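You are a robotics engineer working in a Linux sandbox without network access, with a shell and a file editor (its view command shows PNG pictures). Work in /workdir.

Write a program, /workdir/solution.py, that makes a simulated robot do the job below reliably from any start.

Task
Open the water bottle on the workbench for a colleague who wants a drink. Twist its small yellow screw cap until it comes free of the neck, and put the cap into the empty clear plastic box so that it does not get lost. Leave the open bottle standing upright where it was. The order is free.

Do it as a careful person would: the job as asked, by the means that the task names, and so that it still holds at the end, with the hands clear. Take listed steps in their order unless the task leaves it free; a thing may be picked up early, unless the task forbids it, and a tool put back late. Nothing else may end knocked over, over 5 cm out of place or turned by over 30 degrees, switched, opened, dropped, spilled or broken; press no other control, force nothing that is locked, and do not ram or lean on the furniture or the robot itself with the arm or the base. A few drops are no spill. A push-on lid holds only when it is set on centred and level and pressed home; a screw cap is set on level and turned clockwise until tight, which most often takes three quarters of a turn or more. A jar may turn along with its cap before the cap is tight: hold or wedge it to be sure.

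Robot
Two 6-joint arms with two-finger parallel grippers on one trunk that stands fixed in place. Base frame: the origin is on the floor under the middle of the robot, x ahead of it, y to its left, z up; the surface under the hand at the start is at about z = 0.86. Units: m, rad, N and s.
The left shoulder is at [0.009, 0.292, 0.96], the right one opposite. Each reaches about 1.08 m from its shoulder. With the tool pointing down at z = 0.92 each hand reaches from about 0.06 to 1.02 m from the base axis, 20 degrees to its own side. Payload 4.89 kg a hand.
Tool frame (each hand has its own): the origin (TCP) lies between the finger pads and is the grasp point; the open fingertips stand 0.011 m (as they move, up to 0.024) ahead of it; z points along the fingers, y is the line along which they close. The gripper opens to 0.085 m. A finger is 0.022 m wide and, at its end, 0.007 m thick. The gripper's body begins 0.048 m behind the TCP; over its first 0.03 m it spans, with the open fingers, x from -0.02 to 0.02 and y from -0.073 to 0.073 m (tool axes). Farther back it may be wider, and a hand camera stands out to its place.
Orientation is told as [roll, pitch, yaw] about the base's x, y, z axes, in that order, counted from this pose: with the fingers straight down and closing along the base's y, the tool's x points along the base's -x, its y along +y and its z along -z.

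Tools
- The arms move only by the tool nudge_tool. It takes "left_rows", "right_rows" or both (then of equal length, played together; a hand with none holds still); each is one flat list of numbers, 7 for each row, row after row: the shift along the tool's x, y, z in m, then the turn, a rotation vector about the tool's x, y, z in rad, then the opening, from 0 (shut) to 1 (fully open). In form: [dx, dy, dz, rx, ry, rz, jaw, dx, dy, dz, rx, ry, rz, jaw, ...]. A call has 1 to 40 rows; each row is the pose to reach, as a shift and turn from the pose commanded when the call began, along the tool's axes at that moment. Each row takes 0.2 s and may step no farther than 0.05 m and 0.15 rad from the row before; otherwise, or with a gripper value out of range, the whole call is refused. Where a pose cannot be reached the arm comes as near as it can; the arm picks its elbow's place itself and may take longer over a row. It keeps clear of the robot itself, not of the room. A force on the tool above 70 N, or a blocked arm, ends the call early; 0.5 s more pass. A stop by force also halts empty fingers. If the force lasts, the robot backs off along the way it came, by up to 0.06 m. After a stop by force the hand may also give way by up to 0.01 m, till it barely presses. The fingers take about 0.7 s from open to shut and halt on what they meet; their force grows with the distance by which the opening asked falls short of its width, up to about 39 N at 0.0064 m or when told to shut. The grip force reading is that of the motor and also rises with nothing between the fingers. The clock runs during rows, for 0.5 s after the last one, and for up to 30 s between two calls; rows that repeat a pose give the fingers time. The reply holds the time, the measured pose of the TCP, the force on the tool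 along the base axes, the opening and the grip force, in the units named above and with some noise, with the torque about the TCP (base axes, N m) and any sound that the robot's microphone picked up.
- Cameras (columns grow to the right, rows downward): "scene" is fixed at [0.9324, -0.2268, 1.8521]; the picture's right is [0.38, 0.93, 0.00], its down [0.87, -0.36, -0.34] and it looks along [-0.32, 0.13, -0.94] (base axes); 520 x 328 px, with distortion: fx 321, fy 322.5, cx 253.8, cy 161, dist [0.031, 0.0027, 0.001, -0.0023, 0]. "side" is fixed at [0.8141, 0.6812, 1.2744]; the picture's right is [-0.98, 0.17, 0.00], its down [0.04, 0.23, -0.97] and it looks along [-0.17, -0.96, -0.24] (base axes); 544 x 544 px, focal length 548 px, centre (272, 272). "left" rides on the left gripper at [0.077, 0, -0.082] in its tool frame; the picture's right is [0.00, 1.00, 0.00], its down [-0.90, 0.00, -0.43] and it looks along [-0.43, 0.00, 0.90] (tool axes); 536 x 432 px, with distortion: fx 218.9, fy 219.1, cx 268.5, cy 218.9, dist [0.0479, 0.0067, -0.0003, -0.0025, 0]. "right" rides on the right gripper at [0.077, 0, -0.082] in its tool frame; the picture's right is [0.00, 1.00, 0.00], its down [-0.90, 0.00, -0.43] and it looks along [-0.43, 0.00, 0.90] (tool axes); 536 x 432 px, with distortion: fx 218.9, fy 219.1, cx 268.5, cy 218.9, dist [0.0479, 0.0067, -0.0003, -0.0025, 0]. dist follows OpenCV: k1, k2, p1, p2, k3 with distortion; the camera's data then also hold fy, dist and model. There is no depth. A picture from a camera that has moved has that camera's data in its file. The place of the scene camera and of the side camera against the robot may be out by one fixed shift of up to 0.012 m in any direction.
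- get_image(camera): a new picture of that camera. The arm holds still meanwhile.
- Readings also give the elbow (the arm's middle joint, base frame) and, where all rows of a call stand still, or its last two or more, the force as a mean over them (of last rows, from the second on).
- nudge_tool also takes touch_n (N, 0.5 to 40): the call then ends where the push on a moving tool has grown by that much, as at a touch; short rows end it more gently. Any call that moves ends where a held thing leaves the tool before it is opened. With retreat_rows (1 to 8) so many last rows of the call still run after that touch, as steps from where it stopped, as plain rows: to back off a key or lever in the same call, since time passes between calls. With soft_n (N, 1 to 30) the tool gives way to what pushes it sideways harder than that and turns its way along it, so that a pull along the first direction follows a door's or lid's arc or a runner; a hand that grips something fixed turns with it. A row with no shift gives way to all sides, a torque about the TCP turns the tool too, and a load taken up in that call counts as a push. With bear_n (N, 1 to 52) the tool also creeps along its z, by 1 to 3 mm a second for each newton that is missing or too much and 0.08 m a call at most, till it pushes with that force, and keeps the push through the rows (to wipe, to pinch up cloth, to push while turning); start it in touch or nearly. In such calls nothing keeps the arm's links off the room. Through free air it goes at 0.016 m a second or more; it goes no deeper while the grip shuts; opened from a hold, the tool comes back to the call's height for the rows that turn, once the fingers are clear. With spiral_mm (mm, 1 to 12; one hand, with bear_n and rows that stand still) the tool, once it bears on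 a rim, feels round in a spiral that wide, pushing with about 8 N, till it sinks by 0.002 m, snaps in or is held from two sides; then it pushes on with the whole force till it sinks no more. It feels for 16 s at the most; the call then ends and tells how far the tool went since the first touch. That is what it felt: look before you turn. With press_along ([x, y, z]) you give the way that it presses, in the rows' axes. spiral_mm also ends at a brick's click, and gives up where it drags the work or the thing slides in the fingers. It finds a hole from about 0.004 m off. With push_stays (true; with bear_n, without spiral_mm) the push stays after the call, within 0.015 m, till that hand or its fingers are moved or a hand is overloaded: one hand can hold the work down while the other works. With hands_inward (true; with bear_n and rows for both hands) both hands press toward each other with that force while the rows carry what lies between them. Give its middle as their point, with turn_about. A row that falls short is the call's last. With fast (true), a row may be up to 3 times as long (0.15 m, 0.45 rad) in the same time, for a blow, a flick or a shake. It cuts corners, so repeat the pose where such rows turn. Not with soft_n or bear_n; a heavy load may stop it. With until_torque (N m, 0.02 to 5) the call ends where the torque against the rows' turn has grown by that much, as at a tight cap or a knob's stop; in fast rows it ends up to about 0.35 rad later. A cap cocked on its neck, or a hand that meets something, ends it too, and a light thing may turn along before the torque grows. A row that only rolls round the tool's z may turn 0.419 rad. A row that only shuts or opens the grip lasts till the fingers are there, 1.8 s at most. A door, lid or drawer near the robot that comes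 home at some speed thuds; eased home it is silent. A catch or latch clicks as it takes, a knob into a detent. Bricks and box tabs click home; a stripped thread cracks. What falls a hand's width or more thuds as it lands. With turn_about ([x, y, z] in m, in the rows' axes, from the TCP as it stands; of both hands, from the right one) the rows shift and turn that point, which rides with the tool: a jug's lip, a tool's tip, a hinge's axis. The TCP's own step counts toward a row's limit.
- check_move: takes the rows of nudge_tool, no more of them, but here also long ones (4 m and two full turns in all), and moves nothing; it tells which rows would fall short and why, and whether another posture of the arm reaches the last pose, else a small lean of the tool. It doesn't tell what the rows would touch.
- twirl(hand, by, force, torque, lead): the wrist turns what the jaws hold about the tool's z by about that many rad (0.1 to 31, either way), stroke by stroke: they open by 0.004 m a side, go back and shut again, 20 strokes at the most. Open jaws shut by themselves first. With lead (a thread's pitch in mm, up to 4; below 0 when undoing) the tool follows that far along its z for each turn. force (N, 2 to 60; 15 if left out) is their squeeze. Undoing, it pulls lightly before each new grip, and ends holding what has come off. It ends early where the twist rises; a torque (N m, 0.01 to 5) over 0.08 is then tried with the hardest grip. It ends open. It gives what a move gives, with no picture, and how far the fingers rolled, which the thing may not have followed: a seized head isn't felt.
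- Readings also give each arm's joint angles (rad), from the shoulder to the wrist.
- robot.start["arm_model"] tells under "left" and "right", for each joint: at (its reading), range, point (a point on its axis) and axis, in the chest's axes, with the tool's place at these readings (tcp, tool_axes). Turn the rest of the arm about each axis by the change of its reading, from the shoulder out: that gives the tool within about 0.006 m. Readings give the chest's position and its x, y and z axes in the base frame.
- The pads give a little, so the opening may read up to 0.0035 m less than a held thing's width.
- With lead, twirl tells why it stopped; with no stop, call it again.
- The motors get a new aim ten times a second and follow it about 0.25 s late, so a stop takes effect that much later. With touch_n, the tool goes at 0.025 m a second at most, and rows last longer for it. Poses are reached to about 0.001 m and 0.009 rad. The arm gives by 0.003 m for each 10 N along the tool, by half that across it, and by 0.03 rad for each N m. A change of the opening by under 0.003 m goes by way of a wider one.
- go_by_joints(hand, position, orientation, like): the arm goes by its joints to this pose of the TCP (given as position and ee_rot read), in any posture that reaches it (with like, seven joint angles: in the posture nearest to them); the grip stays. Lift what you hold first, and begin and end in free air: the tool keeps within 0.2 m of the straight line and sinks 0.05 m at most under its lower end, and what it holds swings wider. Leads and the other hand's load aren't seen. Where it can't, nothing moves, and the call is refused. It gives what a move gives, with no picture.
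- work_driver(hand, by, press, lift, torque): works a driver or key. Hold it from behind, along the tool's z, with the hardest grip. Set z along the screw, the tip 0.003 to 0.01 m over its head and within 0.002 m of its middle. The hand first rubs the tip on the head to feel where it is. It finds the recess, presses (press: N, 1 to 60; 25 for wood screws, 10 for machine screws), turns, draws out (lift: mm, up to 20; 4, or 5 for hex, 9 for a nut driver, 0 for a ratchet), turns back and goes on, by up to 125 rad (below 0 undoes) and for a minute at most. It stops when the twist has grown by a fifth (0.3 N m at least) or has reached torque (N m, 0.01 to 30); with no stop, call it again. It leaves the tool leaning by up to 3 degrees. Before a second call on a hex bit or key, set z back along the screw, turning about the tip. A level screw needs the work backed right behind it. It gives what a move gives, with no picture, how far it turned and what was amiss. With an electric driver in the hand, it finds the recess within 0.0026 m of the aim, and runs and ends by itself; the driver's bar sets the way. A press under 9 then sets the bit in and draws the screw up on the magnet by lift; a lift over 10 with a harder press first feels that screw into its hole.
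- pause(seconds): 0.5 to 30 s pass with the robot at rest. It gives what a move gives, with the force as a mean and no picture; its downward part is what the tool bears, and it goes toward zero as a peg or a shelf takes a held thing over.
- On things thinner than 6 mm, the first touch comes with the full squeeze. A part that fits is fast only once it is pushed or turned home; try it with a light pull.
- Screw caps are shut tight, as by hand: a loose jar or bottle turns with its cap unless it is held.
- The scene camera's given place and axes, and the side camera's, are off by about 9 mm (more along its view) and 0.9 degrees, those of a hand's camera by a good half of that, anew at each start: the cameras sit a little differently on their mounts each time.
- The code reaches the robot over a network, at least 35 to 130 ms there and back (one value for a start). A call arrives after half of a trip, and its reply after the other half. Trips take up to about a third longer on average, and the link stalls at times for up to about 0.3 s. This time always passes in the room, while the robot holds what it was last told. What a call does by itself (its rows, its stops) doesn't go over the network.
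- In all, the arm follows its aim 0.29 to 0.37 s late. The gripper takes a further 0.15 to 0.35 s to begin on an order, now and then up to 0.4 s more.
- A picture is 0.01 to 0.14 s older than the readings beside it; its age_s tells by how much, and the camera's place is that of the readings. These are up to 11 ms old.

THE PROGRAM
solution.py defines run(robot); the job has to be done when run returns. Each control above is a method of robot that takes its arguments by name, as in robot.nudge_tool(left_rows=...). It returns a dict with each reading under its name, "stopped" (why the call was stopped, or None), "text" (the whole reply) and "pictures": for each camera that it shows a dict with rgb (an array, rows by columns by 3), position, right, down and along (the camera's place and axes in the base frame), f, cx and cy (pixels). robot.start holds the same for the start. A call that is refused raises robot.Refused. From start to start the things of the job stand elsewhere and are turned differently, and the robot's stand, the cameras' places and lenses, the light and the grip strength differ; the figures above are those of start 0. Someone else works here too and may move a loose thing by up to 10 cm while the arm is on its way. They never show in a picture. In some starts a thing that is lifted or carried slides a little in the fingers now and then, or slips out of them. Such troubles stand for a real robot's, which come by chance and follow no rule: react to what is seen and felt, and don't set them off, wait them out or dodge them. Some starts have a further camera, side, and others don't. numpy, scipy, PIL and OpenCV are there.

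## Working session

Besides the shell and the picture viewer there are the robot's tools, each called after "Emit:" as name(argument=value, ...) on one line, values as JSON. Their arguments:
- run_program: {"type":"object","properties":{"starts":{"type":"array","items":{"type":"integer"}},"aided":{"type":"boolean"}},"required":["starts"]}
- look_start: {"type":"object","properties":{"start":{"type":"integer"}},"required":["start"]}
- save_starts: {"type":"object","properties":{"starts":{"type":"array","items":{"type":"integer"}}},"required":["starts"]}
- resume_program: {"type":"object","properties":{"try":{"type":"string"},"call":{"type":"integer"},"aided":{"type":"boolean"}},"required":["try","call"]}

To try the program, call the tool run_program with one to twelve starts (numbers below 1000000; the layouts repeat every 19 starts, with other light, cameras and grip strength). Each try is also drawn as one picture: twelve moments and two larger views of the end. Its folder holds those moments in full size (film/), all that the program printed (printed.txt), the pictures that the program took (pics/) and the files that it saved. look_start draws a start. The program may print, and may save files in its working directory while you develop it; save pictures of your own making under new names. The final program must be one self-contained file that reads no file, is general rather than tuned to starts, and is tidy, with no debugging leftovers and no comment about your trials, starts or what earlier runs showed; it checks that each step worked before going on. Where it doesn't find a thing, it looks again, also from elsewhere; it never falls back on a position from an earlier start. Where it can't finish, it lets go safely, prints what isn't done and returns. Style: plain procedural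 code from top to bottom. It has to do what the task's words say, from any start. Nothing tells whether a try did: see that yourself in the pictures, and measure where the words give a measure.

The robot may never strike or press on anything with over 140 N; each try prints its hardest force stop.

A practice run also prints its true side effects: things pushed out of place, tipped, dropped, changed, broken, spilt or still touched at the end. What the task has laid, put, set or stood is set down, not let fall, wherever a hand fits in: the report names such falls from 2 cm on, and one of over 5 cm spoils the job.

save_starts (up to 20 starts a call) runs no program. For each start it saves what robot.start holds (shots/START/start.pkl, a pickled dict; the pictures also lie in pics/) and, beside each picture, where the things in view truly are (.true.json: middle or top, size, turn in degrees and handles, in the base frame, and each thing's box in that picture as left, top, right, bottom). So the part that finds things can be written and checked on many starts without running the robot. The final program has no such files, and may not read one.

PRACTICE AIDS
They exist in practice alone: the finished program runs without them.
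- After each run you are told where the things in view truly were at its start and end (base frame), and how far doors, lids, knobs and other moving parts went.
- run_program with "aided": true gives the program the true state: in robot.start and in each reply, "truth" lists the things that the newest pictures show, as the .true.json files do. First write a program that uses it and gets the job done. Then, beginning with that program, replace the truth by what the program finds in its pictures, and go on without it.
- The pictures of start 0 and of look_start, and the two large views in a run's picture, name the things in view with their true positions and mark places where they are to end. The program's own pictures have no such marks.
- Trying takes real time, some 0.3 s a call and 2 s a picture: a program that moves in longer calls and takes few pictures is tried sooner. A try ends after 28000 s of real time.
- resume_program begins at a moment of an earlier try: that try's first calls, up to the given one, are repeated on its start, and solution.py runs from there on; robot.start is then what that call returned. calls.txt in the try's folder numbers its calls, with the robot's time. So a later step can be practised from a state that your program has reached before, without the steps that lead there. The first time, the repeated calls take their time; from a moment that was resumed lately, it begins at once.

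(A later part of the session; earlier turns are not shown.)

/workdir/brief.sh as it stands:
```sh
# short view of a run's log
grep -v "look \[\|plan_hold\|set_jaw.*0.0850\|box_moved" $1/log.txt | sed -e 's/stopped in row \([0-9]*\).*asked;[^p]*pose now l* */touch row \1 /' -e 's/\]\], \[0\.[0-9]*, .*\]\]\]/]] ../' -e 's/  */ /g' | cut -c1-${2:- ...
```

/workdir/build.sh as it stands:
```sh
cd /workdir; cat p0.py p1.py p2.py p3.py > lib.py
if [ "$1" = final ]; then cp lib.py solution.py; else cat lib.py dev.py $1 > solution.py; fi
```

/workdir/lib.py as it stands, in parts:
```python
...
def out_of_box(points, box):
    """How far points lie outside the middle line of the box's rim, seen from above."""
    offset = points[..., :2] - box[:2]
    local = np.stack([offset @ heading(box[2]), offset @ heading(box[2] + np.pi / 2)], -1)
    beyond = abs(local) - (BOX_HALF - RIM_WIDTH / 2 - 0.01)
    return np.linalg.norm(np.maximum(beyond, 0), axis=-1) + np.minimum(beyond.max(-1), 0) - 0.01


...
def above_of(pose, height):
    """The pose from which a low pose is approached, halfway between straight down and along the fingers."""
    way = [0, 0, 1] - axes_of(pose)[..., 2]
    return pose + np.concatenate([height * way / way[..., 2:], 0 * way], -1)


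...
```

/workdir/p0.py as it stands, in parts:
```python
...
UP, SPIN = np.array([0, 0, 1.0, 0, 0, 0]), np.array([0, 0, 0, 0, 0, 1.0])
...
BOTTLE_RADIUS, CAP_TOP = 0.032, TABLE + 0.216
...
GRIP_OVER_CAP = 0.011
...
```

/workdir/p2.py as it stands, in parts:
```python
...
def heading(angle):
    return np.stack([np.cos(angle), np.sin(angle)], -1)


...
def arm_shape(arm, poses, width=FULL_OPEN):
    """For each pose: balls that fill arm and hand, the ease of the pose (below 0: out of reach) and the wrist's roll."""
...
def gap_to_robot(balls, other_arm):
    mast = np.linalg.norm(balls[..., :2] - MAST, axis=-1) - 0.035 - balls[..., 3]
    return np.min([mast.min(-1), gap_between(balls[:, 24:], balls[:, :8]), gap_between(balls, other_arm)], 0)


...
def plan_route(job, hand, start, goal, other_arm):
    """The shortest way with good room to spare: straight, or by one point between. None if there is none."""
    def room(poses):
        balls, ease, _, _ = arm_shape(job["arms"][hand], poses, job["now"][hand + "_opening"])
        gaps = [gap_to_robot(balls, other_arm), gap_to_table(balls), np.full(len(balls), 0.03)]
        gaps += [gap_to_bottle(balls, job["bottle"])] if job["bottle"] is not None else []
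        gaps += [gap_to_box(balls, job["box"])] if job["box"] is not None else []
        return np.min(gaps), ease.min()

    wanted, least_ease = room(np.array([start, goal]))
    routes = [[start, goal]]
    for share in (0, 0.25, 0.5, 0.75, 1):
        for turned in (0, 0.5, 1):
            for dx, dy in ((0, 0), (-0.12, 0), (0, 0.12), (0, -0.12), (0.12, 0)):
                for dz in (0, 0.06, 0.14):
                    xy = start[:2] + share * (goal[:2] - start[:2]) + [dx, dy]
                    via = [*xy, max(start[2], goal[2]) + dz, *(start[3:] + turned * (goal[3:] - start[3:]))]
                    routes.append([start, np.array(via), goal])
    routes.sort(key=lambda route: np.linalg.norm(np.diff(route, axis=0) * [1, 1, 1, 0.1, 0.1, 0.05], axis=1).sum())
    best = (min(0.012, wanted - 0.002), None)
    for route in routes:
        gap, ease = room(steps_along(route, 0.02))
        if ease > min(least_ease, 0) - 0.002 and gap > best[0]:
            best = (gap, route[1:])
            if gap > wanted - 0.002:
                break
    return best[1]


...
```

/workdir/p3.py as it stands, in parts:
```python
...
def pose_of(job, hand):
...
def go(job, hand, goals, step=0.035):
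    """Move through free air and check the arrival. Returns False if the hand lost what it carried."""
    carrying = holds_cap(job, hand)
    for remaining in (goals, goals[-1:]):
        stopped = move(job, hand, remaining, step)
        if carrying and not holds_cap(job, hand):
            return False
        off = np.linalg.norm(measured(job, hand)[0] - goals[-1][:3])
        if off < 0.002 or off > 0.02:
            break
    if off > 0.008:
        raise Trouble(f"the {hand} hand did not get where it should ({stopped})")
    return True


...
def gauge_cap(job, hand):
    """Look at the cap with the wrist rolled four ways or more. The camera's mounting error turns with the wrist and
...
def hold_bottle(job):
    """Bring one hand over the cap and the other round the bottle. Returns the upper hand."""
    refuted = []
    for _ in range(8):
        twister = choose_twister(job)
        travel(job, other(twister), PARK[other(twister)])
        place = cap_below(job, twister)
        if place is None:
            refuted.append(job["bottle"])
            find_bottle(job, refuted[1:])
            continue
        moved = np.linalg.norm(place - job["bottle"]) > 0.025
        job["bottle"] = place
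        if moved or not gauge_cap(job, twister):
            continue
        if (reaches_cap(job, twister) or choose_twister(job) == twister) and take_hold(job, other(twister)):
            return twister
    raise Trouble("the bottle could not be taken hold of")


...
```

```bash
cd /workdir && sh brief.sh runs/013_start12 220; cat runs/013_start12/calls.txt | cut -c1-200 | tail -14
```

```text
> find_bottle []
t=0.0 cap_sightings -> [[0.9551, [ 0.5832 -0.0668]] .. 
t=0.0 find_bottle -> None 
> find_box []
t=0.0 box_sighting -> [1.0000, [0.6865 0.0883 1.3352]] 
t=0.0 find_box -> None 
t=0.0 choose_twister -> right 
t=3.7 move [left] -> None pos [0.3797, 0.4988, 1.2701] F [0.1, -0.5, 0.1] open 0.0852
t=9.3 move [right] -> None pos [0.5833, -0.0669, 1.1358] F [-0.9, 0.2, -0.7] open 0.0851
t=9.3 cap_sightings -> [[0.9486, [ 0.5747 -0.0737]] .. 
t=10.6 move [right] -> None pos [0.5743, -0.0743, 1.1368] F [0.1, 0.1, 0.6] open 0.0851
t=10.6 cap_sightings -> [[0.9551, [ 0.5752 -0.0739]] .. 
t=14.3 move [right] -> None pos [0.5749, -0.0736, 1.1352] F [-0.1, 0.5, 0.9] open 0.0851
t=14.3 cap_sightings -> [[0.9452, [ 0.5761 -0.069 ]] .. 
t=18.2 move [right] -> None pos [0.5749, -0.0733, 1.1357] F [-0.4, -0.4, -0.4] open 0.0851
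t=18.2 cap_sightings -> [[0.9518, [ 0.5812 -0.0701]] .. 
t=22.0 move [right] -> None pos [0.5747, -0.0733, 1.1357] F [0.9, 0.2, 0.1] open 0.0851
t=22.0 cap_sightings -> [[0.9520, [ 0.5803 -0.0754]] .. 
t=22.0 box_sighting -> [1.0000, [0.6753 0.0785 1.309 ]] 
t=22.0 box_sighting -> [1.0000, [0.6789 0.084 1.309 ]] 
t=22.0 box_sighting -> [1.0000, [0.6824 0.0809 1.3352]] 
t=22.0 box_sighting -> [0.3437, [0.6788 0.0755 1.309 ]] 
t=22.0 gauge_cap -> True bottle [ 0.5782 -0.0722] shift [ 0.002 -0.0031 0. ]
INJECTED after gauge_cap bottle [ 0.6231 -0.1611]
> take_hold [left]
t=27.3 move [left] -> None pos [0.506, -0.0839, 1.1644] F [0.1, 22.1, 3.0] open 0.0854
t=28.5 move [left] -> None pos [0.5061, -0.0878, 1.164] F [-2.9, 32.9, 3.0] open 0.0854
t=28.5 cap_sightings -> [[0.8034, [ 0.5863 -0.0729]]] 
t=28.5 gauge_camera -> None bottle [ 0.6231 -0.1611] shift [0. 0. 0.]
t=28.5 box_sighting -> [0.9978, [0.6845 0.0889 1.3352]] 
t=28.5 cap_sightings -> [[0.9321, [ 0.5779 -0.0726]] .. 
t=28.5 take_hold -> False 
t=28.5 choose_twister -> right 
t=34.0 move [left] -> None pos [0.4074, 0.4943, 1.2714] F [0.7, -0.3, 0.0] open 0.0851
> let_go []
t=35.5 set_jaw [left, 0.0580] -> 0.0583 pos [0.4074, 0.4942, 1.2714] F [0.8, 0.4, -0.2] open 0.0583
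t=37.2 set_jaw [right, 0.0580] -> 0.0584 pos [0.5747, -0.0739, 1.1357] F [0.2, -0.2, 0.7] open 0.0584
t=38.3 move [left] -> None pos [0.3809, 0.4994, 1.2701] F [0.2, -0.8, 0.1] open 0.0583
t=42.7 move [right] -> None pos [0.3799, -0.4996, 1.2709] F [0.7, -0.3, 0.6] open 0.0584
t=42.7 let_go -> None 
10 18.2 s nudge_tool
11 18.4 s get_image
12 22.0 s nudge_tool
13 22.1 s get_image
14 27.3 s nudge_tool
15 28.5 s nudge_tool
16 28.6 s get_image
17 28.8 s get_image
18 28.9 s get_image
19 34.0 s nudge_tool
20 35.5 s nudge_tool
21 37.2 s nudge_tool
22 38.3 s nudge_tool
23 42.7 s nudge_tool
```

View /workdir/runs/013_start12/film.png

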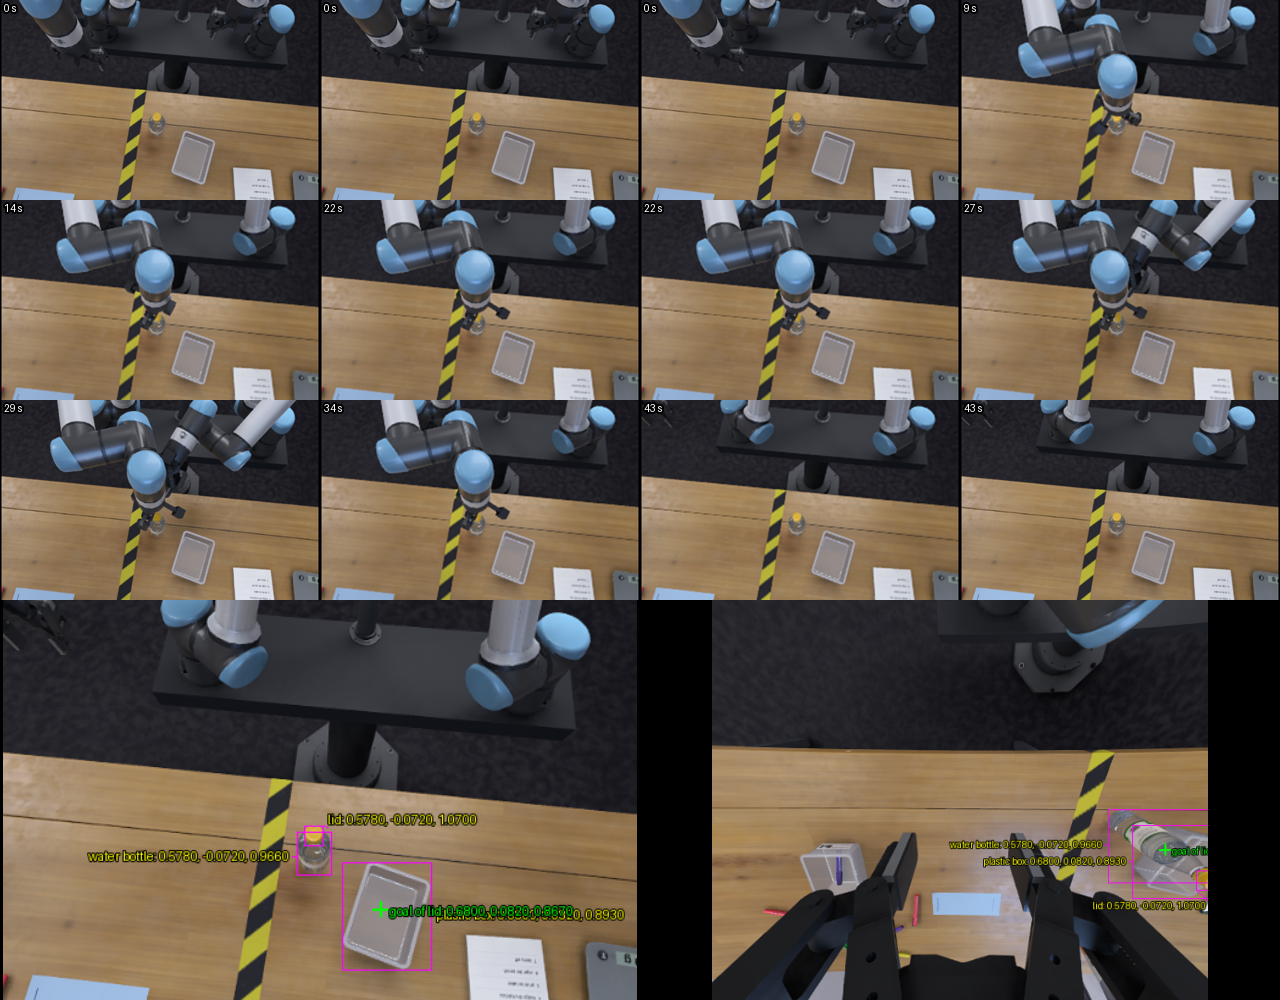

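```bash
cd /workdir && python3 - <<'EOF'
s=open('p2.py').read()
s=s.replace('''    wanted, least_ease = room(np.array([start, goal]))
''','''    if gap_to_robot(arm_shape(job["arms"][hand], goal)[0], other_arm)[0] < 0:
        return None
    wanted, least_ease = room(np.array([start, goal]))
''')
open('p2.py','w').write(s)
s=open('p3.py').read()
s=s.replace("        if off < 0.002 or off > 0.02:\n","        if off < 0.002 or off > (0.02 if stopped else 0.06):\n")
open('p3.py','w').write(s)
EOF
cat > inj_move2.py <<'EOF'

# ---- DEV fault injection: until some moment the bottle is perceived up to 10 cm from where it is
_rng = np.random.default_rng()
_until = int(_rng.integers(2, 10))
_off = 0.1 * heading(_rng.uniform(0, 2 * np.pi)) * _rng.uniform(0.4, 1)
print("INJECT until sighting", _until, _off)
_n = [0]
_cs = cap_sightings
def cap_sightings(picture, top, height):
    r = _cs(picture, top, height)
    if top == CAP_TOP:
        _n[0] += 1
        if _n[0] < _until:
            return [(s, p + _off) for s, p in r]
    return r
EOF
sh build.sh inj_move2.py
```

```text
(no output)
```

Emit:
run_program(starts=[12,13,14,15,16,17,18,0,1,2,3,9])

```text
start 12: the program ran to its end; ended at 162 s after 76 calls; force stops 0; side effects: none; picture: runs/014_start12/film.png
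truly, at the start (base frame, m): water bottle middle [0.578, -0.072, 0.966], turned -153.0 degrees; lid middle [0.578, -0.072, 1.07], turned -153.0 degrees; plastic box middle [0.68, 0.082, 0.893], turned 76.0 degrees
truly, at the end (base frame, m): water bottle middle [0.578, -0.073, 0.966], turned -153.0 degrees; lid middle [0.682, 0.081, 0.87], turned 44.0 degrees; plastic box middle [0.68, 0.082, 0.893], turned 76.0 degrees
truly, parts that move: spray trigger turns from 0 (shut) to 17 (open) degrees: -0 at the start, -0 to -0 on the way, -0 at the end; kitchen scale tare button slides from 0 (shut) to 2 (open) mm: -0 at the start, -0 to -0 on the way, -0 at the end
INJECT until sighting 9 [-0.0099 -0.0451]
Done: the bottle stands open and its cap lies in the box.

start 13: the program ran to its end; ended at 164 s after 79 calls; force stops 0; side effects: none; picture: runs/014_start13/film.png
truly, at the start (base frame, m): water bottle middle [0.579, -0.16, 0.966], turned -42.0 degrees; lid middle [0.579, -0.16, 1.07], turned -42.0 degrees; plastic box middle [0.746, -0.162, 0.893], turned -86.0 degrees
truly, at the end (base frame, m): water bottle middle [0.579, -0.16, 0.966], turned -42.0 degrees; lid middle [0.744, -0.163, 0.87], turned -167.0 degrees; plastic box middle [0.746, -0.162, 0.893], turned -86.0 degrees
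truly, parts that move: spray trigger turns from 0 (shut) to 17 (open) degrees: -0 at the start, -0 to -0 on the way, -0 at the end
INJECT until sighting 7 [-0.0242  0.0473]
Done: the bottle stands open and its cap lies in the box.

start 14: the program ran to its end; ended at 154 s after 70 calls; force stops 0; side effects: none; picture: runs/014_start14/film.png
truly, at the start (base frame, m): water bottle middle [0.54, -0.124, 0.966], turned 98.0 degrees; lid middle [0.54, -0.124, 1.07], turned 98.0 degrees; plastic box middle [0.702, -0.114, 0.893], turned -51.0 degrees
truly, at the end (base frame, m): water bottle middle [0.544, -0.121, 0.966], turned 101.0 degrees; lid middle [0.735, -0.074, 0.87], turned -116.0 degrees; plastic box middle [0.737, -0.075, 0.893], turned -50.0 degrees
truly, parts that move: spray trigger turns from 0 (shut) to 17 (open) degrees: -0 at the start, -0 to -0 on the way, -0 at the end
INJECT until sighting 5 [-0.0435 -0.0675]
Done: the bottle stands open and its cap lies in the box.

start 15: the program ran to its end; ended at 149 s after 67 calls; force stops 0; side effects: none; picture: runs/014_start15/film.png
truly, at the start (base frame, m): water bottle middle [0.547, -0.081, 0.966], turned 19.0 degrees; lid middle [0.547, -0.081, 1.07], turned 19.0 degrees; plastic box middle [0.887, -0.04, 0.893], turned -124.0 degrees
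truly, at the end (base frame, m): water bottle middle [0.549, -0.079, 0.966], turned 18.0 degrees; lid middle [0.882, -0.057, 0.87], turned -129.0 degrees; plastic box middle [0.887, -0.04, 0.893], turned -124.0 degrees
truly, parts that move: spray trigger turns from 0 (shut) to 17 (open) degrees: -0 at the start, -0 to -0 on the way, -0 at the end
INJECT until sighting 5 [-0.0165 -0.0628]
Done: the bottle stands open and its cap lies in the box.

start 16: the program ran to its end; ended at 160 s after 74 calls; force stops 0; side effects: none; picture: runs/014_start16/film.png
truly, at the start (base frame, m): water bottle middle [0.509, -0.164, 0.966], turned -74.0 degrees; lid middle [0.509, -0.164, 1.07], turned -74.0 degrees; plastic box middle [0.509, 0.243, 0.893], turned 45.0 degrees
truly, at the end (base frame, m): water bottle middle [0.509, -0.165, 0.966], turned -75.0 degrees; lid middle [0.512, 0.241, 0.87], turned 131.0 degrees; plastic box middle [0.509, 0.243, 0.893], turned 45.0 degrees
truly, parts that move: spray trigger turns from 0 (shut) to 17 (open) degrees: -0 at the start, -0 to -0 on the way, -0 at the end; kitchen scale tare button slides from 0 (shut) to 2 (open) mm: -0 at the start, -0 to -0 on the way, -0 at the end; third drawer cabinet drawer slides from 0 (shut) to 395 (open) mm: 0 at the start, 0 to 0 on the way, 0 at the end
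INJECT until sighting 4 [-0.0736 -0.0039]
Done: the bottle stands open and its cap lies in the box.

start 17: the program ran to its end; ended at 180 s after 79 calls; force stops 0; side effects: none; picture: runs/014_start17/film.png
truly, at the start (base frame, m): water bottle middle [0.736, -0.122, 0.966], turned -114.0 degrees; lid middle [0.736, -0.122, 1.07], turned -114.0 degrees; plastic box middle [0.969, -0.004, 0.893], turned -91.0 degrees
truly, at the end (base frame, m): water bottle middle [0.736, -0.122, 0.966], turned -114.0 degrees; lid middle [0.969, -0.023, 0.87], turned 77.0 degrees; plastic box middle [0.969, -0.004, 0.893], turned -92.0 degrees
truly, parts that move: spray trigger turns from 0 (shut) to 17 (open) degrees: -0 at the start, -0 to -0 on the way, -0 at the end; kitchen scale tare button slides from 0 (shut) to 2 (open) mm: -0 at the start, -0 to -0 on the way, -0 at the end
INJECT until sighting 3 [ 0.0606 -0.0721]
Done: the bottle stands open and its cap lies in the box.

start 18: the program ran to its end; ended at 129 s after 54 calls; force stops 0; side effects: none; picture: runs/014_start18/film.png
truly, at the start (base frame, m): water bottle middle [0.508, 0.195, 0.966], turned -4.0 degrees; lid middle [0.508, 0.195, 1.07], turned -4.0 degrees; plastic box middle [0.987, 0.091, 0.893], turned -176.0 degrees
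truly, at the end (base frame, m): water bottle middle [0.508, 0.197, 0.966], turned -3.0 degrees; lid middle [0.992, 0.089, 0.87], turned 17.0 degrees; plastic box middle [0.987, 0.091, 0.893], turned -176.0 degrees
truly, parts that move: kitchen scale tare button slides from 0 (shut) to 2 (open) mm: -0 at the start, -0 to -0 on the way, -0 at the end; spray trigger turns from 0 (shut) to 17 (open) degrees: -0 at the start, -0 to -0 on the way, -0 at the end
INJECT until sighting 4 [ 0.0379 -0.063 ]
Done: the bottle stands open and its cap lies in the box.

start 0: the program ran to its end; ended at 205 s after 87 calls; force stops 0; side effects: none; picture: runs/014_start0/film.png
truly, at the start (base frame, m): water bottle middle [0.841, -0.179, 0.966], turned -14.0 degrees; lid middle [0.841, -0.179, 1.07], turned -14.0 degrees; plastic box middle [0.913, -0.017, 0.893], turned -30.0 degrees
truly, at the end (base frame, m): water bottle middle [0.841, -0.18, 0.966], turned -14.0 degrees; lid middle [0.913, -0.018, 0.87], turned -33.0 degrees; plastic box middle [0.913, -0.017, 0.893], turned -30.0 degrees
truly, parts that move: spray trigger turns from 0 (shut) to 17 (open) degrees: -0 at the start, -0 to -0 on the way, -0 at the end; kitchen scale tare button slides from 0 (shut) to 2 (open) mm: -0 at the start, -0 to -0 on the way, -0 at the end
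INJECT until sighting 7 [-0.0374 -0.066 ]
Done: the bottle stands open and its cap lies in the box.

start 1: the program ran to its end; ended at 134 s after 58 calls; force stops 0; side effects: none; picture: runs/014_start1/film.png
truly, at the start (base frame, m): water bottle middle [0.687, -0.011, 0.966], turned 158.0 degrees; lid middle [0.687, -0.011, 1.07], turned 158.0 degrees; plastic box middle [0.922, 0.058, 0.893], turned 87.0 degrees
truly, at the end (base frame, m): water bottle middle [0.687, -0.01, 0.966], turned 159.0 degrees; lid middle [0.944, 0.058, 0.87], turned 114.0 degrees; plastic box middle [0.922, 0.058, 0.893], turned 87.0 degrees
truly, parts that move: spray trigger turns from 0 (shut) to 17 (open) degrees: -0 at the start, -0 to -0 on the way, -0 at the end
INJECT until sighting 5 [0.0075 0.0808]
Done: the bottle stands open and its cap lies in the box.

start 2: the program ran to its end; ended at 126 s after 62 calls; force stops 0; side effects: none; picture: runs/014_start2/film.png
truly, at the start (base frame, m): water bottle middle [0.545, -0.199, 0.966], turned -113.0 degrees; lid middle [0.545, -0.199, 1.07], turned -113.0 degrees; plastic box middle [0.534, 0.053, 0.893], turned 6.0 degrees
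truly, at the end (base frame, m): water bottle middle [0.545, -0.199, 0.966], turned -113.0 degrees; lid middle [0.534, 0.052, 0.87], turned 83.0 degrees; plastic box middle [0.534, 0.053, 0.893], turned 6.0 degrees
truly, parts that move: kitchen scale tare button slides from 0 (shut) to 2 (open) mm: -0 at the start, -0 to -0 on the way, -0 at the end
INJECT until sighting 5 [ 0.0116 -0.0628]
Done: the bottle stands open and its cap lies in the box.

start 3: the program ran to its end; ended at 176 s after 73 calls; force stops 0; side effects: none; picture: runs/014_start3/film.png
truly, at the start (base frame, m): water bottle middle [0.297, 0.002, 0.966], turned -91.0 degrees; lid middle [0.297, 0.002, 1.07], turned -91.0 degrees; plastic box middle [0.913, 0.097, 0.893], turned -53.0 degrees; notepad middle [0.6, 0.48, 0.864], turned -87.0 degrees
truly, at the end (base frame, m): water bottle middle [0.297, 0.002, 0.966], turned -92.0 degrees; lid middle [0.9, 0.113, 0.87], turned 81.0 degrees; plastic box middle [0.913, 0.097, 0.893], turned -53.0 degrees
truly, parts that move: spray trigger turns from 0 (shut) to 17 (open) degrees: -0 at the start, -0 to -0 on the way, -0 at the end
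INJECT until sighting 7 [0.0321 0.0721]
Done: the bottle stands open and its cap lies in the box.

start 9: the program ran to its end; ended at 127 s after 56 calls; force stops 0; side effects: none; picture: runs/014_start9/film.png
truly, at the start (base frame, m): water bottle middle [0.518, 0.186, 0.966], turned 38.0 degrees; lid middle [0.518, 0.186, 1.07], turned 38.0 degrees; plastic box middle [0.611, -0.056, 0.893], turned -55.0 degrees; kitchen scale tare button middle [0.657, 0.408, 0.879], slid to -0.0 (shut 0.0, open 0.002)
truly, at the end (base frame, m): water bottle middle [0.518, 0.186, 0.966], turned 37.0 degrees; lid middle [0.611, -0.057, 0.87], turned -157.0 degrees; plastic box middle [0.611, -0.056, 0.893], turned -55.0 degrees
truly, parts that move: kitchen scale tare button slides from 0 (shut) to 2 (open) mm: -0 at the start, -0 to -0 on the way, -0 at the end; spray trigger turns from 0 (shut) to 17 (open) degrees: -0 at the start, -0 to -0 on the way, -0 at the end
INJECT until sighting 2 [ 0.0407 -0.0825]
Done: the bottle stands open and its cap lies in the box.
```

```bash
cd /workdir && sh brief.sh runs/014_start14 170
```

```text
> find_bottle []
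t=0.0 cap_sightings -> [[0.9508, [ 0.5482 -0.1211]] .. 
t=0.0 find_bottle -> None 
> find_box []
t=0.0 box_sighting -> [1.0000, [ 0.7118 -0.1122 2.2427]] 
t=0.0 find_box -> None 
t=0.0 choose_twister -> right 
t=4.9 move [left] -> None pos [0.3814, 0.5015, 1.2693] F [0.1, -0.1, 0.3] open 0.0852
t=6.1 move [left] -> None pos [0.3788, 0.4989, 1.2699] F [-0.2, -0.2, -0.3] open 0.0852
t=11.3 move [right] -> None pos [0.5039, -0.1874, 1.1361] F [0.2, -0.2, -0.5] open 0.0852
t=11.3 cap_sightings -> [[0.9025, [ 0.5463 -0.1153]] .. 
t=12.7 move [right] -> None pos [0.5022, -0.1826, 1.1352] F [0.0, 0.2, 0.5] open 0.0852
t=12.7 cap_sightings -> [[0.9073, [ 0.5465 -0.1157]] .. 
t=16.5 move [right] -> None pos [0.5045, -0.1839, 1.1372] F [0.3, 0.7, 0.8] open 0.0852
t=17.7 move [right] -> None pos [0.5023, -0.183, 1.1351] F [0.2, 0.2, 0.2] open 0.0852
t=17.7 cap_sightings -> [[0.9342, [ 0.5456 -0.1231]] .. 
t=21.7 move [right] -> None pos [0.5034, -0.1834, 1.1372] F [0.2, -0.8, 0.4] open 0.0852
t=21.7 cap_sightings -> [[0.9117, [ 0.5378 -0.1234]] .. 
t=25.5 move [right] -> None pos [0.5025, -0.1822, 1.1357] F [0.6, 0.4, -0.2] open 0.0852
t=25.5 cap_sightings -> [[0.9345, [ 0.5389 -0.1161]] .. 
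t=28.1 move [right] -> None pos [0.5018, -0.1834, 1.1357] F [-0.1, 0.6, -0.9] open 0.0852
t=28.1 cap_sightings -> [[0.9480, [ 0.5368 -0.1196]] .. 
t=28.1 box_sighting -> [0.6188, [ 0.7031 -0.1115 2.2951]] 
t=28.1 box_sighting -> [0.3762, [ 0.7043 -0.113 2.2427]] 
t=28.1 box_sighting -> [0.8342, [ 0.7062 -0.1089 2.2689]] 
t=28.1 gauge_cap -> True bottle [ 0.5422 -0.1204] shift [-0.0021 0.005 0. ]
> take_hold [left]
t=33.4 move [left] -> None pos [0.4253, -0.0475, 1.1637] F [-0.1, -0.1, -0.3] open 0.0852
t=34.6 move [left] -> None pos [0.4293, -0.046, 1.1633] F [-0.3, 0.5, 0.6] open 0.0852
t=34.6 cap_sightings -> [[0.9420, [ 0.5419 -0.1298]]] 
t=34.6 gauge_camera -> None bottle [ 0.5422 -0.1204] shift [0.0012 0.0081 0.0002]
t=34.6 box_sighting -> [1.0000, [ 0.7118 -0.1123 2.2427]] 
t=34.6 cap_sightings -> [[0.9494, [ 0.5421 -0.1204]] .. 
t=38.0 move [left] -> None pos [0.4745, -0.0731, 1.0072] F [-0.3, 0.7, 0.5] open 0.0852
t=39.2 move [left] -> None pos [0.4746, -0.0754, 1.0072] F [0.6, 0.2, 0.1] open 0.0852
t=39.2 cap_sightings -> [[0.9456, [ 0.5422 -0.1204]] .. 
t=42.2 move [left] -> None pos [0.5399, -0.1181, 0.9739] F [-1.2, 0.0, 0.4] open 0.0852
t=43.4 move [left] -> None pos [0.5399, -0.1179, 0.9707] F [0.5, -0.6, -0.7] open 0.0852
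t=43.4 cap_sightings -> [[0.9481, [ 0.5422 -0.1204]] .. 
t=45.0 set_jaw [left, 0.0700] -> 0.0704 pos [0.5397, -0.1182, 0.9707] F [0.4, -1.2, 0.6] open 0.0704
t=47.3 set_jaw [left, 0] -> 0.0584 pos [0.5395, -0.1184, 0.971] F [-0.3, -1.1, 3.5] open 0.0584
t=47.3 take_hold -> True 
> unscrew [right]
t=47.3 cap_sightings -> [[0.9487, [ 0.5467 -0.1165]] .. 
t=55.1 move [right] -> None pos [0.5437, -0.1206, 1.1354] F [0.1, -0.5, 0.3] open 0.0852
t=55.1 cap_sightings -> [[0.8694, [ 0.5433 -0.1208]] .. 
t=58.9 move [right] -> None pos [0.5422, -0.1197, 1.1359] F [1.1, -0.3, -0.6] open 0.0852
t=58.9 cap_sightings -> [[0.9448, [ 0.5439 -0.1199]] .. 
t=62.9 move [right] -> None pos [0.5425, -0.1206, 1.1363] F [0.1, -0.1, 0.0] open 0.0852
t=62.9 cap_sightings -> [[0.9623, [ 0.5442 -0.1214]] .. 
t=66.7 move [right] -> None pos [0.5425, -0.1207, 1.1376] F [0.3, 0.2, 0.0] open 0.0852
t=66.7 cap_sightings -> [[0.9248, [ 0.5436 -0.1218]] .. 
t=66.7 box_sighting -> [0.3988, [ 0.7475 -0.0714 2.2951]] 
t=66.7 box_sighting -> [0.5133, [ 0.7441 -0.0771 2.2689]] 
t=66.7 box_sighting -> [0.6224, [ 0.7373 -0.0721 2.2951]] 
t=66.7 box_sighting -> [0.4870, [ 0.7386 -0.0737 2.2689]] 
t=66.7 gauge_cap -> True bottle [ 0.5437 -0.121 ] shift [-0.0013 0.0049 0. ]
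t=72.2 move [right] -> None pos [0.5438, -0.1205, 1.1353] F [0.5, -0.4, -0.1] open 0.0852
t=74.2 set_jaw [right, 0] -> 0.0000 pos [0.5435, -0.1205, 1.1355] F [0.0, -1.0, -1.1] open 0.0
t=77.7 move [right] {'touch_n': 3} -> touch row 14 pos [0.5438, -0.1211, 1.1002] F [-0.3, -0.7, 0.3] open 0.0
t=78.9 move [right] -> None pos [0.5436, -0.1211, 1.1078] F [-0.4, 0.0, 0.1] open 0.0
t=80.7 set_jaw [right, 0.0480] -> 0.0485 pos [0.5436, -0.1211, 1.1077] F [0.4, -0.7, -0.5] open 0.0485
t=82.7 move [right] {'touch_n': 6} -> None pos [0.5442, -0.1222, 1.085] F [0.3, -1.1, 0.5] open 0.0485
t=84.3 set_jaw [right, 0] -> 0.0316 pos [0.5438, -0.1211, 1.0853] F [-0.4, 2.2, 2.2] open 0.0316
 ! twirl ['fingers rolled: -5.76', 'strokes: 3', 'stopped: it has come off its thread and is still held'] [[0.3, 0.3, -0.1], 0.0584, [-0.5, -0.8, -0.6], 0.0316]
t=109.1 set_jaw [right, 0] -> 0.0316 pos [0.5437, -0.1212, 1.0929] F [-0.2, -0.4, -0.1] open 0.0316
t=111.9 move [right] {'touch_n': 8} -> None pos [0.5437, -0.1202, 1.1363] F [0.2, -1.4, 0.3] open 0.0316
t=111.9 unscrew -> None 
> leave_bottle []
t=113.7 set_jaw [left, 0.0670] -> 0.0668 pos [0.5396, -0.118, 0.9712] F [0.7, 0.2, 0.6] open 0.0668
t=117.5 move [left] -> None pos [0.4716, -0.0748, 1.008] F [0.6, 0.8, 0.3] open 0.0849
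t=117.5 collar_seen -> True 
t=120.2 move [left] -> None pos [0.4312, -0.0448, 1.1633] F [-0.8, 0.6, -0.3] open 0.0849
t=121.4 move [left] -> None pos [0.4272, -0.045, 1.1619] F [-0.3, 1.1, -0.4] open 0.0849
t=121.4 leave_bottle -> True 
t=126.2 move [left] -> None pos [0.3804, 0.4974, 1.2748] F [-0.5, 0.0, 0.2] open 0.0849
t=127.4 move [left] -> None pos [0.3801, 0.5006, 1.2695] F [-1.3, 0.7, 0.7] open 0.0849
t=127.4 box_sighting -> [1.0000, [ 0.7444 -0.0741 2.2427]] 
> put_in_box [right]
t=134.6 move [right] -> None pos [0.744, -0.074, 0.9856] F [-0.3, -0.1, 0.1] open 0.0316
t=134.6 box_sighting -> [0.8261, [ 0.734 -0.0747 2.2951]] 
t=136.0 move [right] -> None pos [0.7335, -0.0749, 0.9859] F [0.4, -0.9, -0.6] open 0.0316
t=136.0 box_sighting -> [0.8462, [ 0.7354 -0.0762 2.2951]] 
t=141.3 move [right] {'touch_n': 4} -> touch row 22 pos [0.7351, -0.0739, 0.8875] F [0.5, 0.0, 0.9] open 0.0316
t=142.7 set_jaw [right, 0.0440] -> 0.0442 pos [0.735, -0.074, 0.8875] F [0.2, -0.7, -0.3] open 0.0442
t=145.1 move [right] -> None pos [0.7337, -0.075, 0.9868] F [-0.3, 0.8, -0.7] open 0.0442
t=145.1 set_down -> True 
t=145.1 put_in_box -> True 
> find_loose_cap [right, []]
t=145.1 cap_sightings -> [[0.9521, [ 0.7338 -0.0743]] .. 
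t=145.1 box_sighting -> [0.8382, [ 0.734 -0.0747 2.2951]] 
t=145.1 find_loose_cap -> [[ 0.7338 -0.0743], True] 
> let_go []
t=147.0 set_jaw [left, 0.0580] -> 0.0582 pos [0.3801, 0.5006, 1.2695] F [0.4, -0.2, 0.4] open 0.0582
t=148.4 set_jaw [right, 0.0580] -> 0.0581 pos [0.7337, -0.075, 0.9868] F [0.0, 0.4, -0.6] open 0.0581
t=153.0 move [right] -> None pos [0.3808, -0.5021, 1.2698] F [-0.3, 0.3, -0.8] open 0.0581
t=154.2 move [right] -> None pos [0.3795, -0.5002, 1.27] F [0.1, -0.5, -0.6] open 0.0581
t=154.2 let_go -> None 
```

View /workdir/runs/014_start14/film.png

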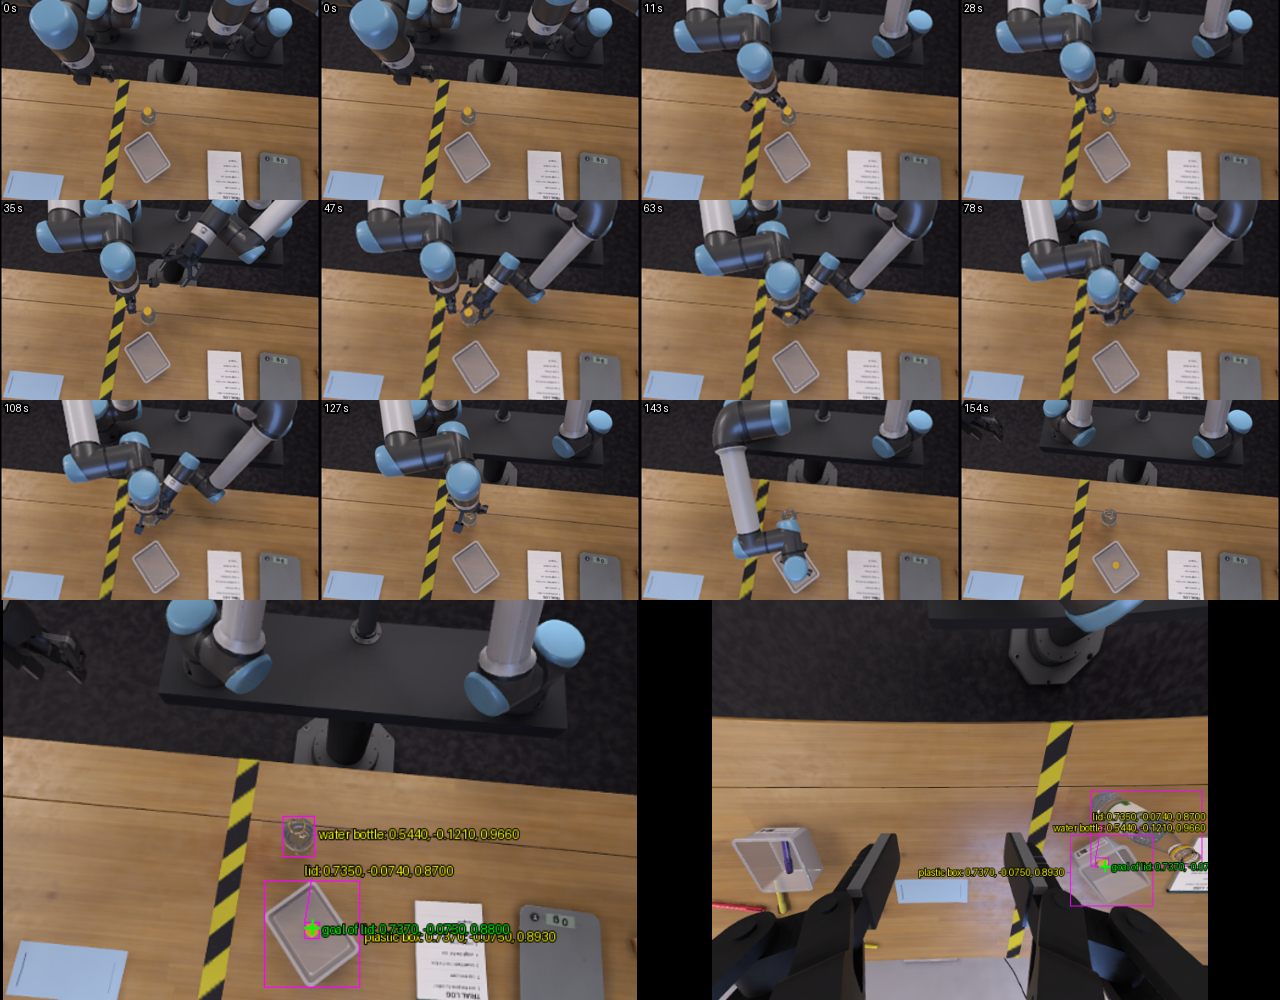

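```bash
cd /workdir && python3 - <<'EOF'
s=open('p3.py').read()
s=s.replace('''        if moved or not gauge_cap(job, twister):
            continue
''','''        if moved or not gauge_cap(job, twister) or np.linalg.norm(place - job["bottle"]) > 0.02:
            continue
''')
open('p3.py','w').write(s)
EOF
cat > inj_slip.py <<'EOF'

# ---- DEV fault injection: the cap leaves the fingers at awkward moments
_rng = np.random.default_rng()
_mode = int(_rng.integers(MODES_LO, MODES_HI))
print("INJECT mode", _mode)
_done = []
def _drop(job, hand):
    _done.append(1)
    job["robot"].nudge_tool(**{hand + "_rows": [0, 0, 0, 0, 0, 0, 0.5]})
    job["now"] = job["robot"].nudge_tool(**{hand + "_rows": [0, 0, 0, 0, 0, 0, 0.5] * 4 + [0, 0, -0.03, 0, 0, 0, 0.5] * 3})
    job["now"] = job["robot"].nudge_tool(**{hand + "_rows": [0, 0, 0, 0, 0, 0, 0]})
    print("INJECTED drop", file=_LOG, flush=True)
if _mode == 0:      # into the box, off centre
    _sd = set_down
    def set_down(job, hand, pose):
        if not _done and out_of_box(pose[:2], job["box"]) < 0:
            p = above_of(pose, 0.1); p[:2] += _rng.uniform(-0.03, 0.0, 2) * [1, _rng.choice([-1, 1])]
            go(job, hand, [p]); _drop(job, hand); return False
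        return _sd(job, hand, pose)
if _mode in (1, 2):  # over the neck: low or high
    _un = unscrew
    def unscrew(job, hand):
        _un(job, hand)
        if not _done:
            p = pose_of(job, hand)
            if _mode == 1:
                go(job, hand, [p + (CAP_TOP + GRIP_OVER_CAP + 0.018 - p[2]) * UP])
            _drop(job, hand)
if _mode == 3:      # the cap is never seen again
    _un = unscrew
    def loose_caps(job, picture): return []
EOF
sed -e 's/MODES_LO/0/;s/MODES_HI/3/' inj_slip.py > inj_tmp.py; sh build.sh inj_tmp.py
```

```text
(no output)
```

Emit:
run_program(starts=[1,2,4,5,6,7,8,9,10,11,13,16])

```text
start 1: the program ran to its end; ended at 289 s after 133 calls; force stops 0; side effects: none; picture: runs/015_start1/film.png
truly, at the start (base frame, m): water bottle middle [0.687, -0.011, 0.966], turned 158.0 degrees; lid middle [0.687, -0.011, 1.07], turned 158.0 degrees; plastic box middle [0.922, 0.058, 0.893], turned 87.0 degrees
truly, at the end (base frame, m): water bottle middle [0.686, -0.012, 0.966], turned 165.0 degrees; lid middle [0.925, 0.06, 0.87], turned 57.0 degrees; plastic box middle [0.922, 0.058, 0.893], turned 87.0 degrees
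truly, parts that move: spray trigger turns from 0 (shut) to 17 (open) degrees: -0 at the start, -0 to -0 on the way, -0 at the end
INJECT mode 1
The cap is not seen on the bench; it may have fallen back onto the neck.
Done: the bottle stands open and its cap lies in the box.

start 2: the program ran to its end; ended at 142 s after 75 calls; force stops 0; side effects: none; picture: runs/015_start2/film.png
truly, at the start (base frame, m): water bottle middle [0.545, -0.199, 0.966], turned -113.0 degrees; lid middle [0.545, -0.199, 1.07], turned -113.0 degrees; plastic box middle [0.534, 0.053, 0.893], turned 6.0 degrees
truly, at the end (base frame, m): water bottle middle [0.546, -0.2, 0.966], turned -113.0 degrees; lid middle [0.531, 0.055, 0.87], turned 99.0 degrees; plastic box middle [0.534, 0.053, 0.893], turned 6.0 degrees
truly, parts that move: kitchen scale tare button slides from 0 (shut) to 2 (open) mm: -0 at the start, -0 to -0 on the way, -0 at the end
INJECT mode 0
Done: the bottle stands open and its cap lies in the box.

start 4: the program ran to its end; ended at 279 s after 128 calls; force stops 0; side effects: none; picture: runs/015_start4/film.png
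truly, at the start (base frame, m): water bottle middle [0.515, -0.083, 0.966], turned 60.0 degrees; lid middle [0.515, -0.083, 1.07], turned 60.0 degrees; plastic box middle [0.866, -0.088, 0.893], turned -111.0 degrees
truly, at the end (base frame, m): water bottle middle [0.513, -0.083, 0.966], turned 74.0 degrees; lid middle [0.861, -0.092, 0.87], turned 93.0 degrees; plastic box middle [0.866, -0.088, 0.893], turned -111.0 degrees
truly, parts that move: spray trigger turns from 0 (shut) to 17 (open) degrees: -0 at the start, -0 to -0 on the way, -0 at the end
INJECT mode 1
The cap is not seen on the bench; it may have fallen back onto the neck.
Done: the bottle stands open and its cap lies in the box.

start 5: the program ran to its end; ended at 247 s after 126 calls; force stops 0; side effects: none; picture: runs/015_start5/film.png
truly, at the start (base frame, m): water bottle middle [0.598, -0.128, 0.966], turned 23.0 degrees; lid middle [0.598, -0.128, 1.07], turned 22.0 degrees; plastic box middle [0.935, 0.03, 0.893], turned -81.0 degrees
truly, at the end (base frame, m): water bottle middle [0.599, -0.128, 0.966], turned 22.0 degrees; lid middle [0.904, 0.016, 0.87], turned 4.0 degrees; plastic box middle [0.935, 0.03, 0.893], turned -81.0 degrees
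truly, parts that move: spray trigger turns from 0 (shut) to 17 (open) degrees: -0 at the start, -0 to -0 on the way, -0 at the end; kitchen scale tare button slides from 0 (shut) to 2 (open) mm: -0 at the start, -0 to -0 on the way, -0 at the end
INJECT mode 0
The cap is not seen on the bench; it may have fallen back onto the neck.
Not done: the cap is off but not in the box (the bottle was not found).

start 6: the program ran to its end; ended at 144 s after 72 calls; force stops 0; side effects: none; picture: runs/015_start6/film.png
truly, at the start (base frame, m): water bottle middle [0.516, -0.065, 0.966], turned 104.0 degrees; lid middle [0.516, -0.065, 1.07], turned 104.0 degrees; plastic box middle [0.728, -0.147, 0.893], turned 78.0 degrees
truly, at the end (base frame, m): water bottle middle [0.516, -0.066, 0.966], turned 104.0 degrees; lid middle [0.727, -0.152, 0.87], turned -47.0 degrees; plastic box middle [0.728, -0.147, 0.893], turned 78.0 degrees
truly, parts that move: spray trigger turns from 0 (shut) to 17 (open) degrees: -0 at the start, -0 to -0 on the way, -0 at the end
INJECT mode 0
Done: the bottle stands open and its cap lies in the box.

start 7: the program ran to its end; ended at 351 s after 141 calls; force stops 0; side effects: none; picture: runs/015_start7/film.png
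truly, at the start (base frame, m): water bottle middle [0.594, 0.02, 0.966], turned 121.0 degrees; lid middle [0.594, 0.02, 1.07], turned 121.0 degrees; plastic box middle [0.919, -0.173, 0.893], turned -63.0 degrees
truly, at the end (base frame, m): water bottle middle [0.592, 0.021, 0.966], turned 140.0 degrees; lid middle [0.914, -0.171, 0.87], turned 71.0 degrees; plastic box middle [0.919, -0.173, 0.893], turned -63.0 degrees
truly, parts that move: spray trigger turns from 0 (shut) to 17 (open) degrees: -0 at the start, -0 to -0 on the way, -0 at the end
INJECT mode 2
The cap is not seen on the bench; it may have fallen back onto the neck.
Done: the bottle stands open and its cap lies in the box.

start 8: the program ran to its end; ended at 152 s after 73 calls; force stops 0; side effects: none; picture: runs/015_start8/film.png
truly, at the start (base frame, m): water bottle middle [0.474, -0.148, 0.966], turned -29.0 degrees; lid middle [0.474, -0.148, 1.07], turned -29.0 degrees; plastic box middle [0.858, -0.13, 0.893], turned 52.0 degrees
truly, at the end (base frame, m): water bottle middle [0.474, -0.149, 0.966], turned -29.0 degrees; lid middle [0.856, -0.133, 0.87], turned 92.0 degrees; plastic box middle [0.858, -0.13, 0.893], turned 52.0 degrees
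truly, parts that move: spray trigger turns from 0 (shut) to 17 (open) degrees: -0 at the start, -0 to -0 on the way, -0 at the end
INJECT mode 0
Done: the bottle stands open and its cap lies in the box.

start 9: the program ran to its end; ended at 142 s after 72 calls; force stops 0; side effects: none; picture: runs/015_start9/film.png
truly, at the start (base frame, m): water bottle middle [0.518, 0.186, 0.966], turned 38.0 degrees; lid middle [0.518, 0.186, 1.07], turned 38.0 degrees; plastic box middle [0.611, -0.056, 0.893], turned -55.0 degrees; kitchen scale tare button middle [0.657, 0.408, 0.879], slid to -0.0 (shut 0.0, open 0.002)
truly, at the end (base frame, m): water bottle middle [0.519, 0.186, 0.966], turned 38.0 degrees; lid middle [0.607, -0.056, 0.87], turned -150.0 degrees; plastic box middle [0.611, -0.056, 0.893], turned -55.0 degrees
truly, parts that move: kitchen scale tare button slides from 0 (shut) to 2 (open) mm: -0 at the start, -0 to -0 on the way, -0 at the end; spray trigger turns from 0 (shut) to 17 (open) degrees: -0 at the start, -0 to -0 on the way, -0 at the end
INJECT mode 0
Done: the bottle stands open and its cap lies in the box.

start 10: the program ran to its end; ended at 167 s after 85 calls; force stops 0; side effects: none; picture: runs/015_start10/film.png
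truly, at the start (base frame, m): water bottle middle [0.644, 0.044, 0.966], turned 147.0 degrees; lid middle [0.644, 0.044, 1.07], turned 147.0 degrees; plastic box middle [0.917, -0.151, 0.893], turned 38.0 degrees
truly, at the end (base frame, m): water bottle middle [0.644, 0.044, 0.966], turned 147.0 degrees; lid middle [0.915, -0.155, 0.87], turned -169.0 degrees; plastic box middle [0.917, -0.151, 0.893], turned 38.0 degrees
truly, parts that move: kitchen scale tare button slides from 0 (shut) to 2 (open) mm: -0 at the start, -0 to -0 on the way, -0 at the end
INJECT mode 0
Done: the bottle stands open and its cap lies in the box.

start 11: the program ran to its end; ended at 148 s after 70 calls; force stops 0; side effects: none; picture: runs/015_start11/film.png
truly, at the start (base frame, m): water bottle middle [0.566, -0.123, 0.966], turned -98.0 degrees; lid middle [0.566, -0.123, 1.07], turned -98.0 degrees; plastic box middle [0.805, -0.185, 0.893], turned 53.0 degrees
truly, at the end (base frame, m): water bottle middle [0.566, -0.123, 0.966], turned -99.0 degrees; lid middle [0.813, -0.183, 0.87], turned 73.0 degrees; plastic box middle [0.805, -0.185, 0.893], turned 53.0 degrees
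truly, parts that move: spray trigger turns from 0 (shut) to 17 (open) degrees: -0 at the start, -0 to -0 on the way, -0 at the end
INJECT mode 0
Done: the bottle stands open and its cap lies in the box.

start 13: the program ran to its end; ended at 265 s after 137 calls; force stops 0; side effects: none; picture: runs/015_start13/film.png
truly, at the start (base frame, m): water bottle middle [0.579, -0.16, 0.966], turned -42.0 degrees; lid middle [0.579, -0.16, 1.07], turned -42.0 degrees; plastic box middle [0.746, -0.162, 0.893], turned -86.0 degrees
truly, at the end (base frame, m): water bottle middle [0.579, -0.162, 0.966], turned -43.0 degrees; lid middle [0.743, -0.167, 0.87], turned -165.0 degrees; plastic box middle [0.746, -0.162, 0.893], turned -86.0 degrees
truly, parts that move: spray trigger turns from 0 (shut) to 17 (open) degrees: -0 at the start, -0 to -0 on the way, -0 at the end
INJECT mode 2
The cap is not seen on the bench; it may have fallen back onto the neck.
Done: the bottle stands open and its cap lies in the box.

start 16: the program ran to its end; ended at 376 s after 164 calls; force stops 0; side effects: none; picture: runs/015_start16/film.png
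truly, at the start (base frame, m): water bottle middle [0.509, -0.164, 0.966], turned -74.0 degrees; lid middle [0.509, -0.164, 1.07], turned -74.0 degrees; plastic box middle [0.509, 0.243, 0.893], turned 45.0 degrees
truly, at the end (base frame, m): water bottle middle [0.509, -0.166, 0.966], turned -74.0 degrees; lid middle [0.505, 0.24, 0.87], turned -39.0 degrees; plastic box middle [0.509, 0.243, 0.893], turned 45.0 degrees
truly, parts that move: spray trigger turns from 0 (shut) to 17 (open) degrees: -0 at the start, -0 to -0 on the way, -0 at the end; kitchen scale tare button slides from 0 (shut) to 2 (open) mm: -0 at the start, -0 to -0 on the way, -0 at the end; third drawer cabinet drawer slides from 0 (shut) to 395 (open) mm: 0 at the start, 0 to 0 on the way, 0 at the end
INJECT mode 2
The cap is not seen on the bench; it may have fallen back onto the neck.
Done: the bottle stands open and its cap lies in the box.
```

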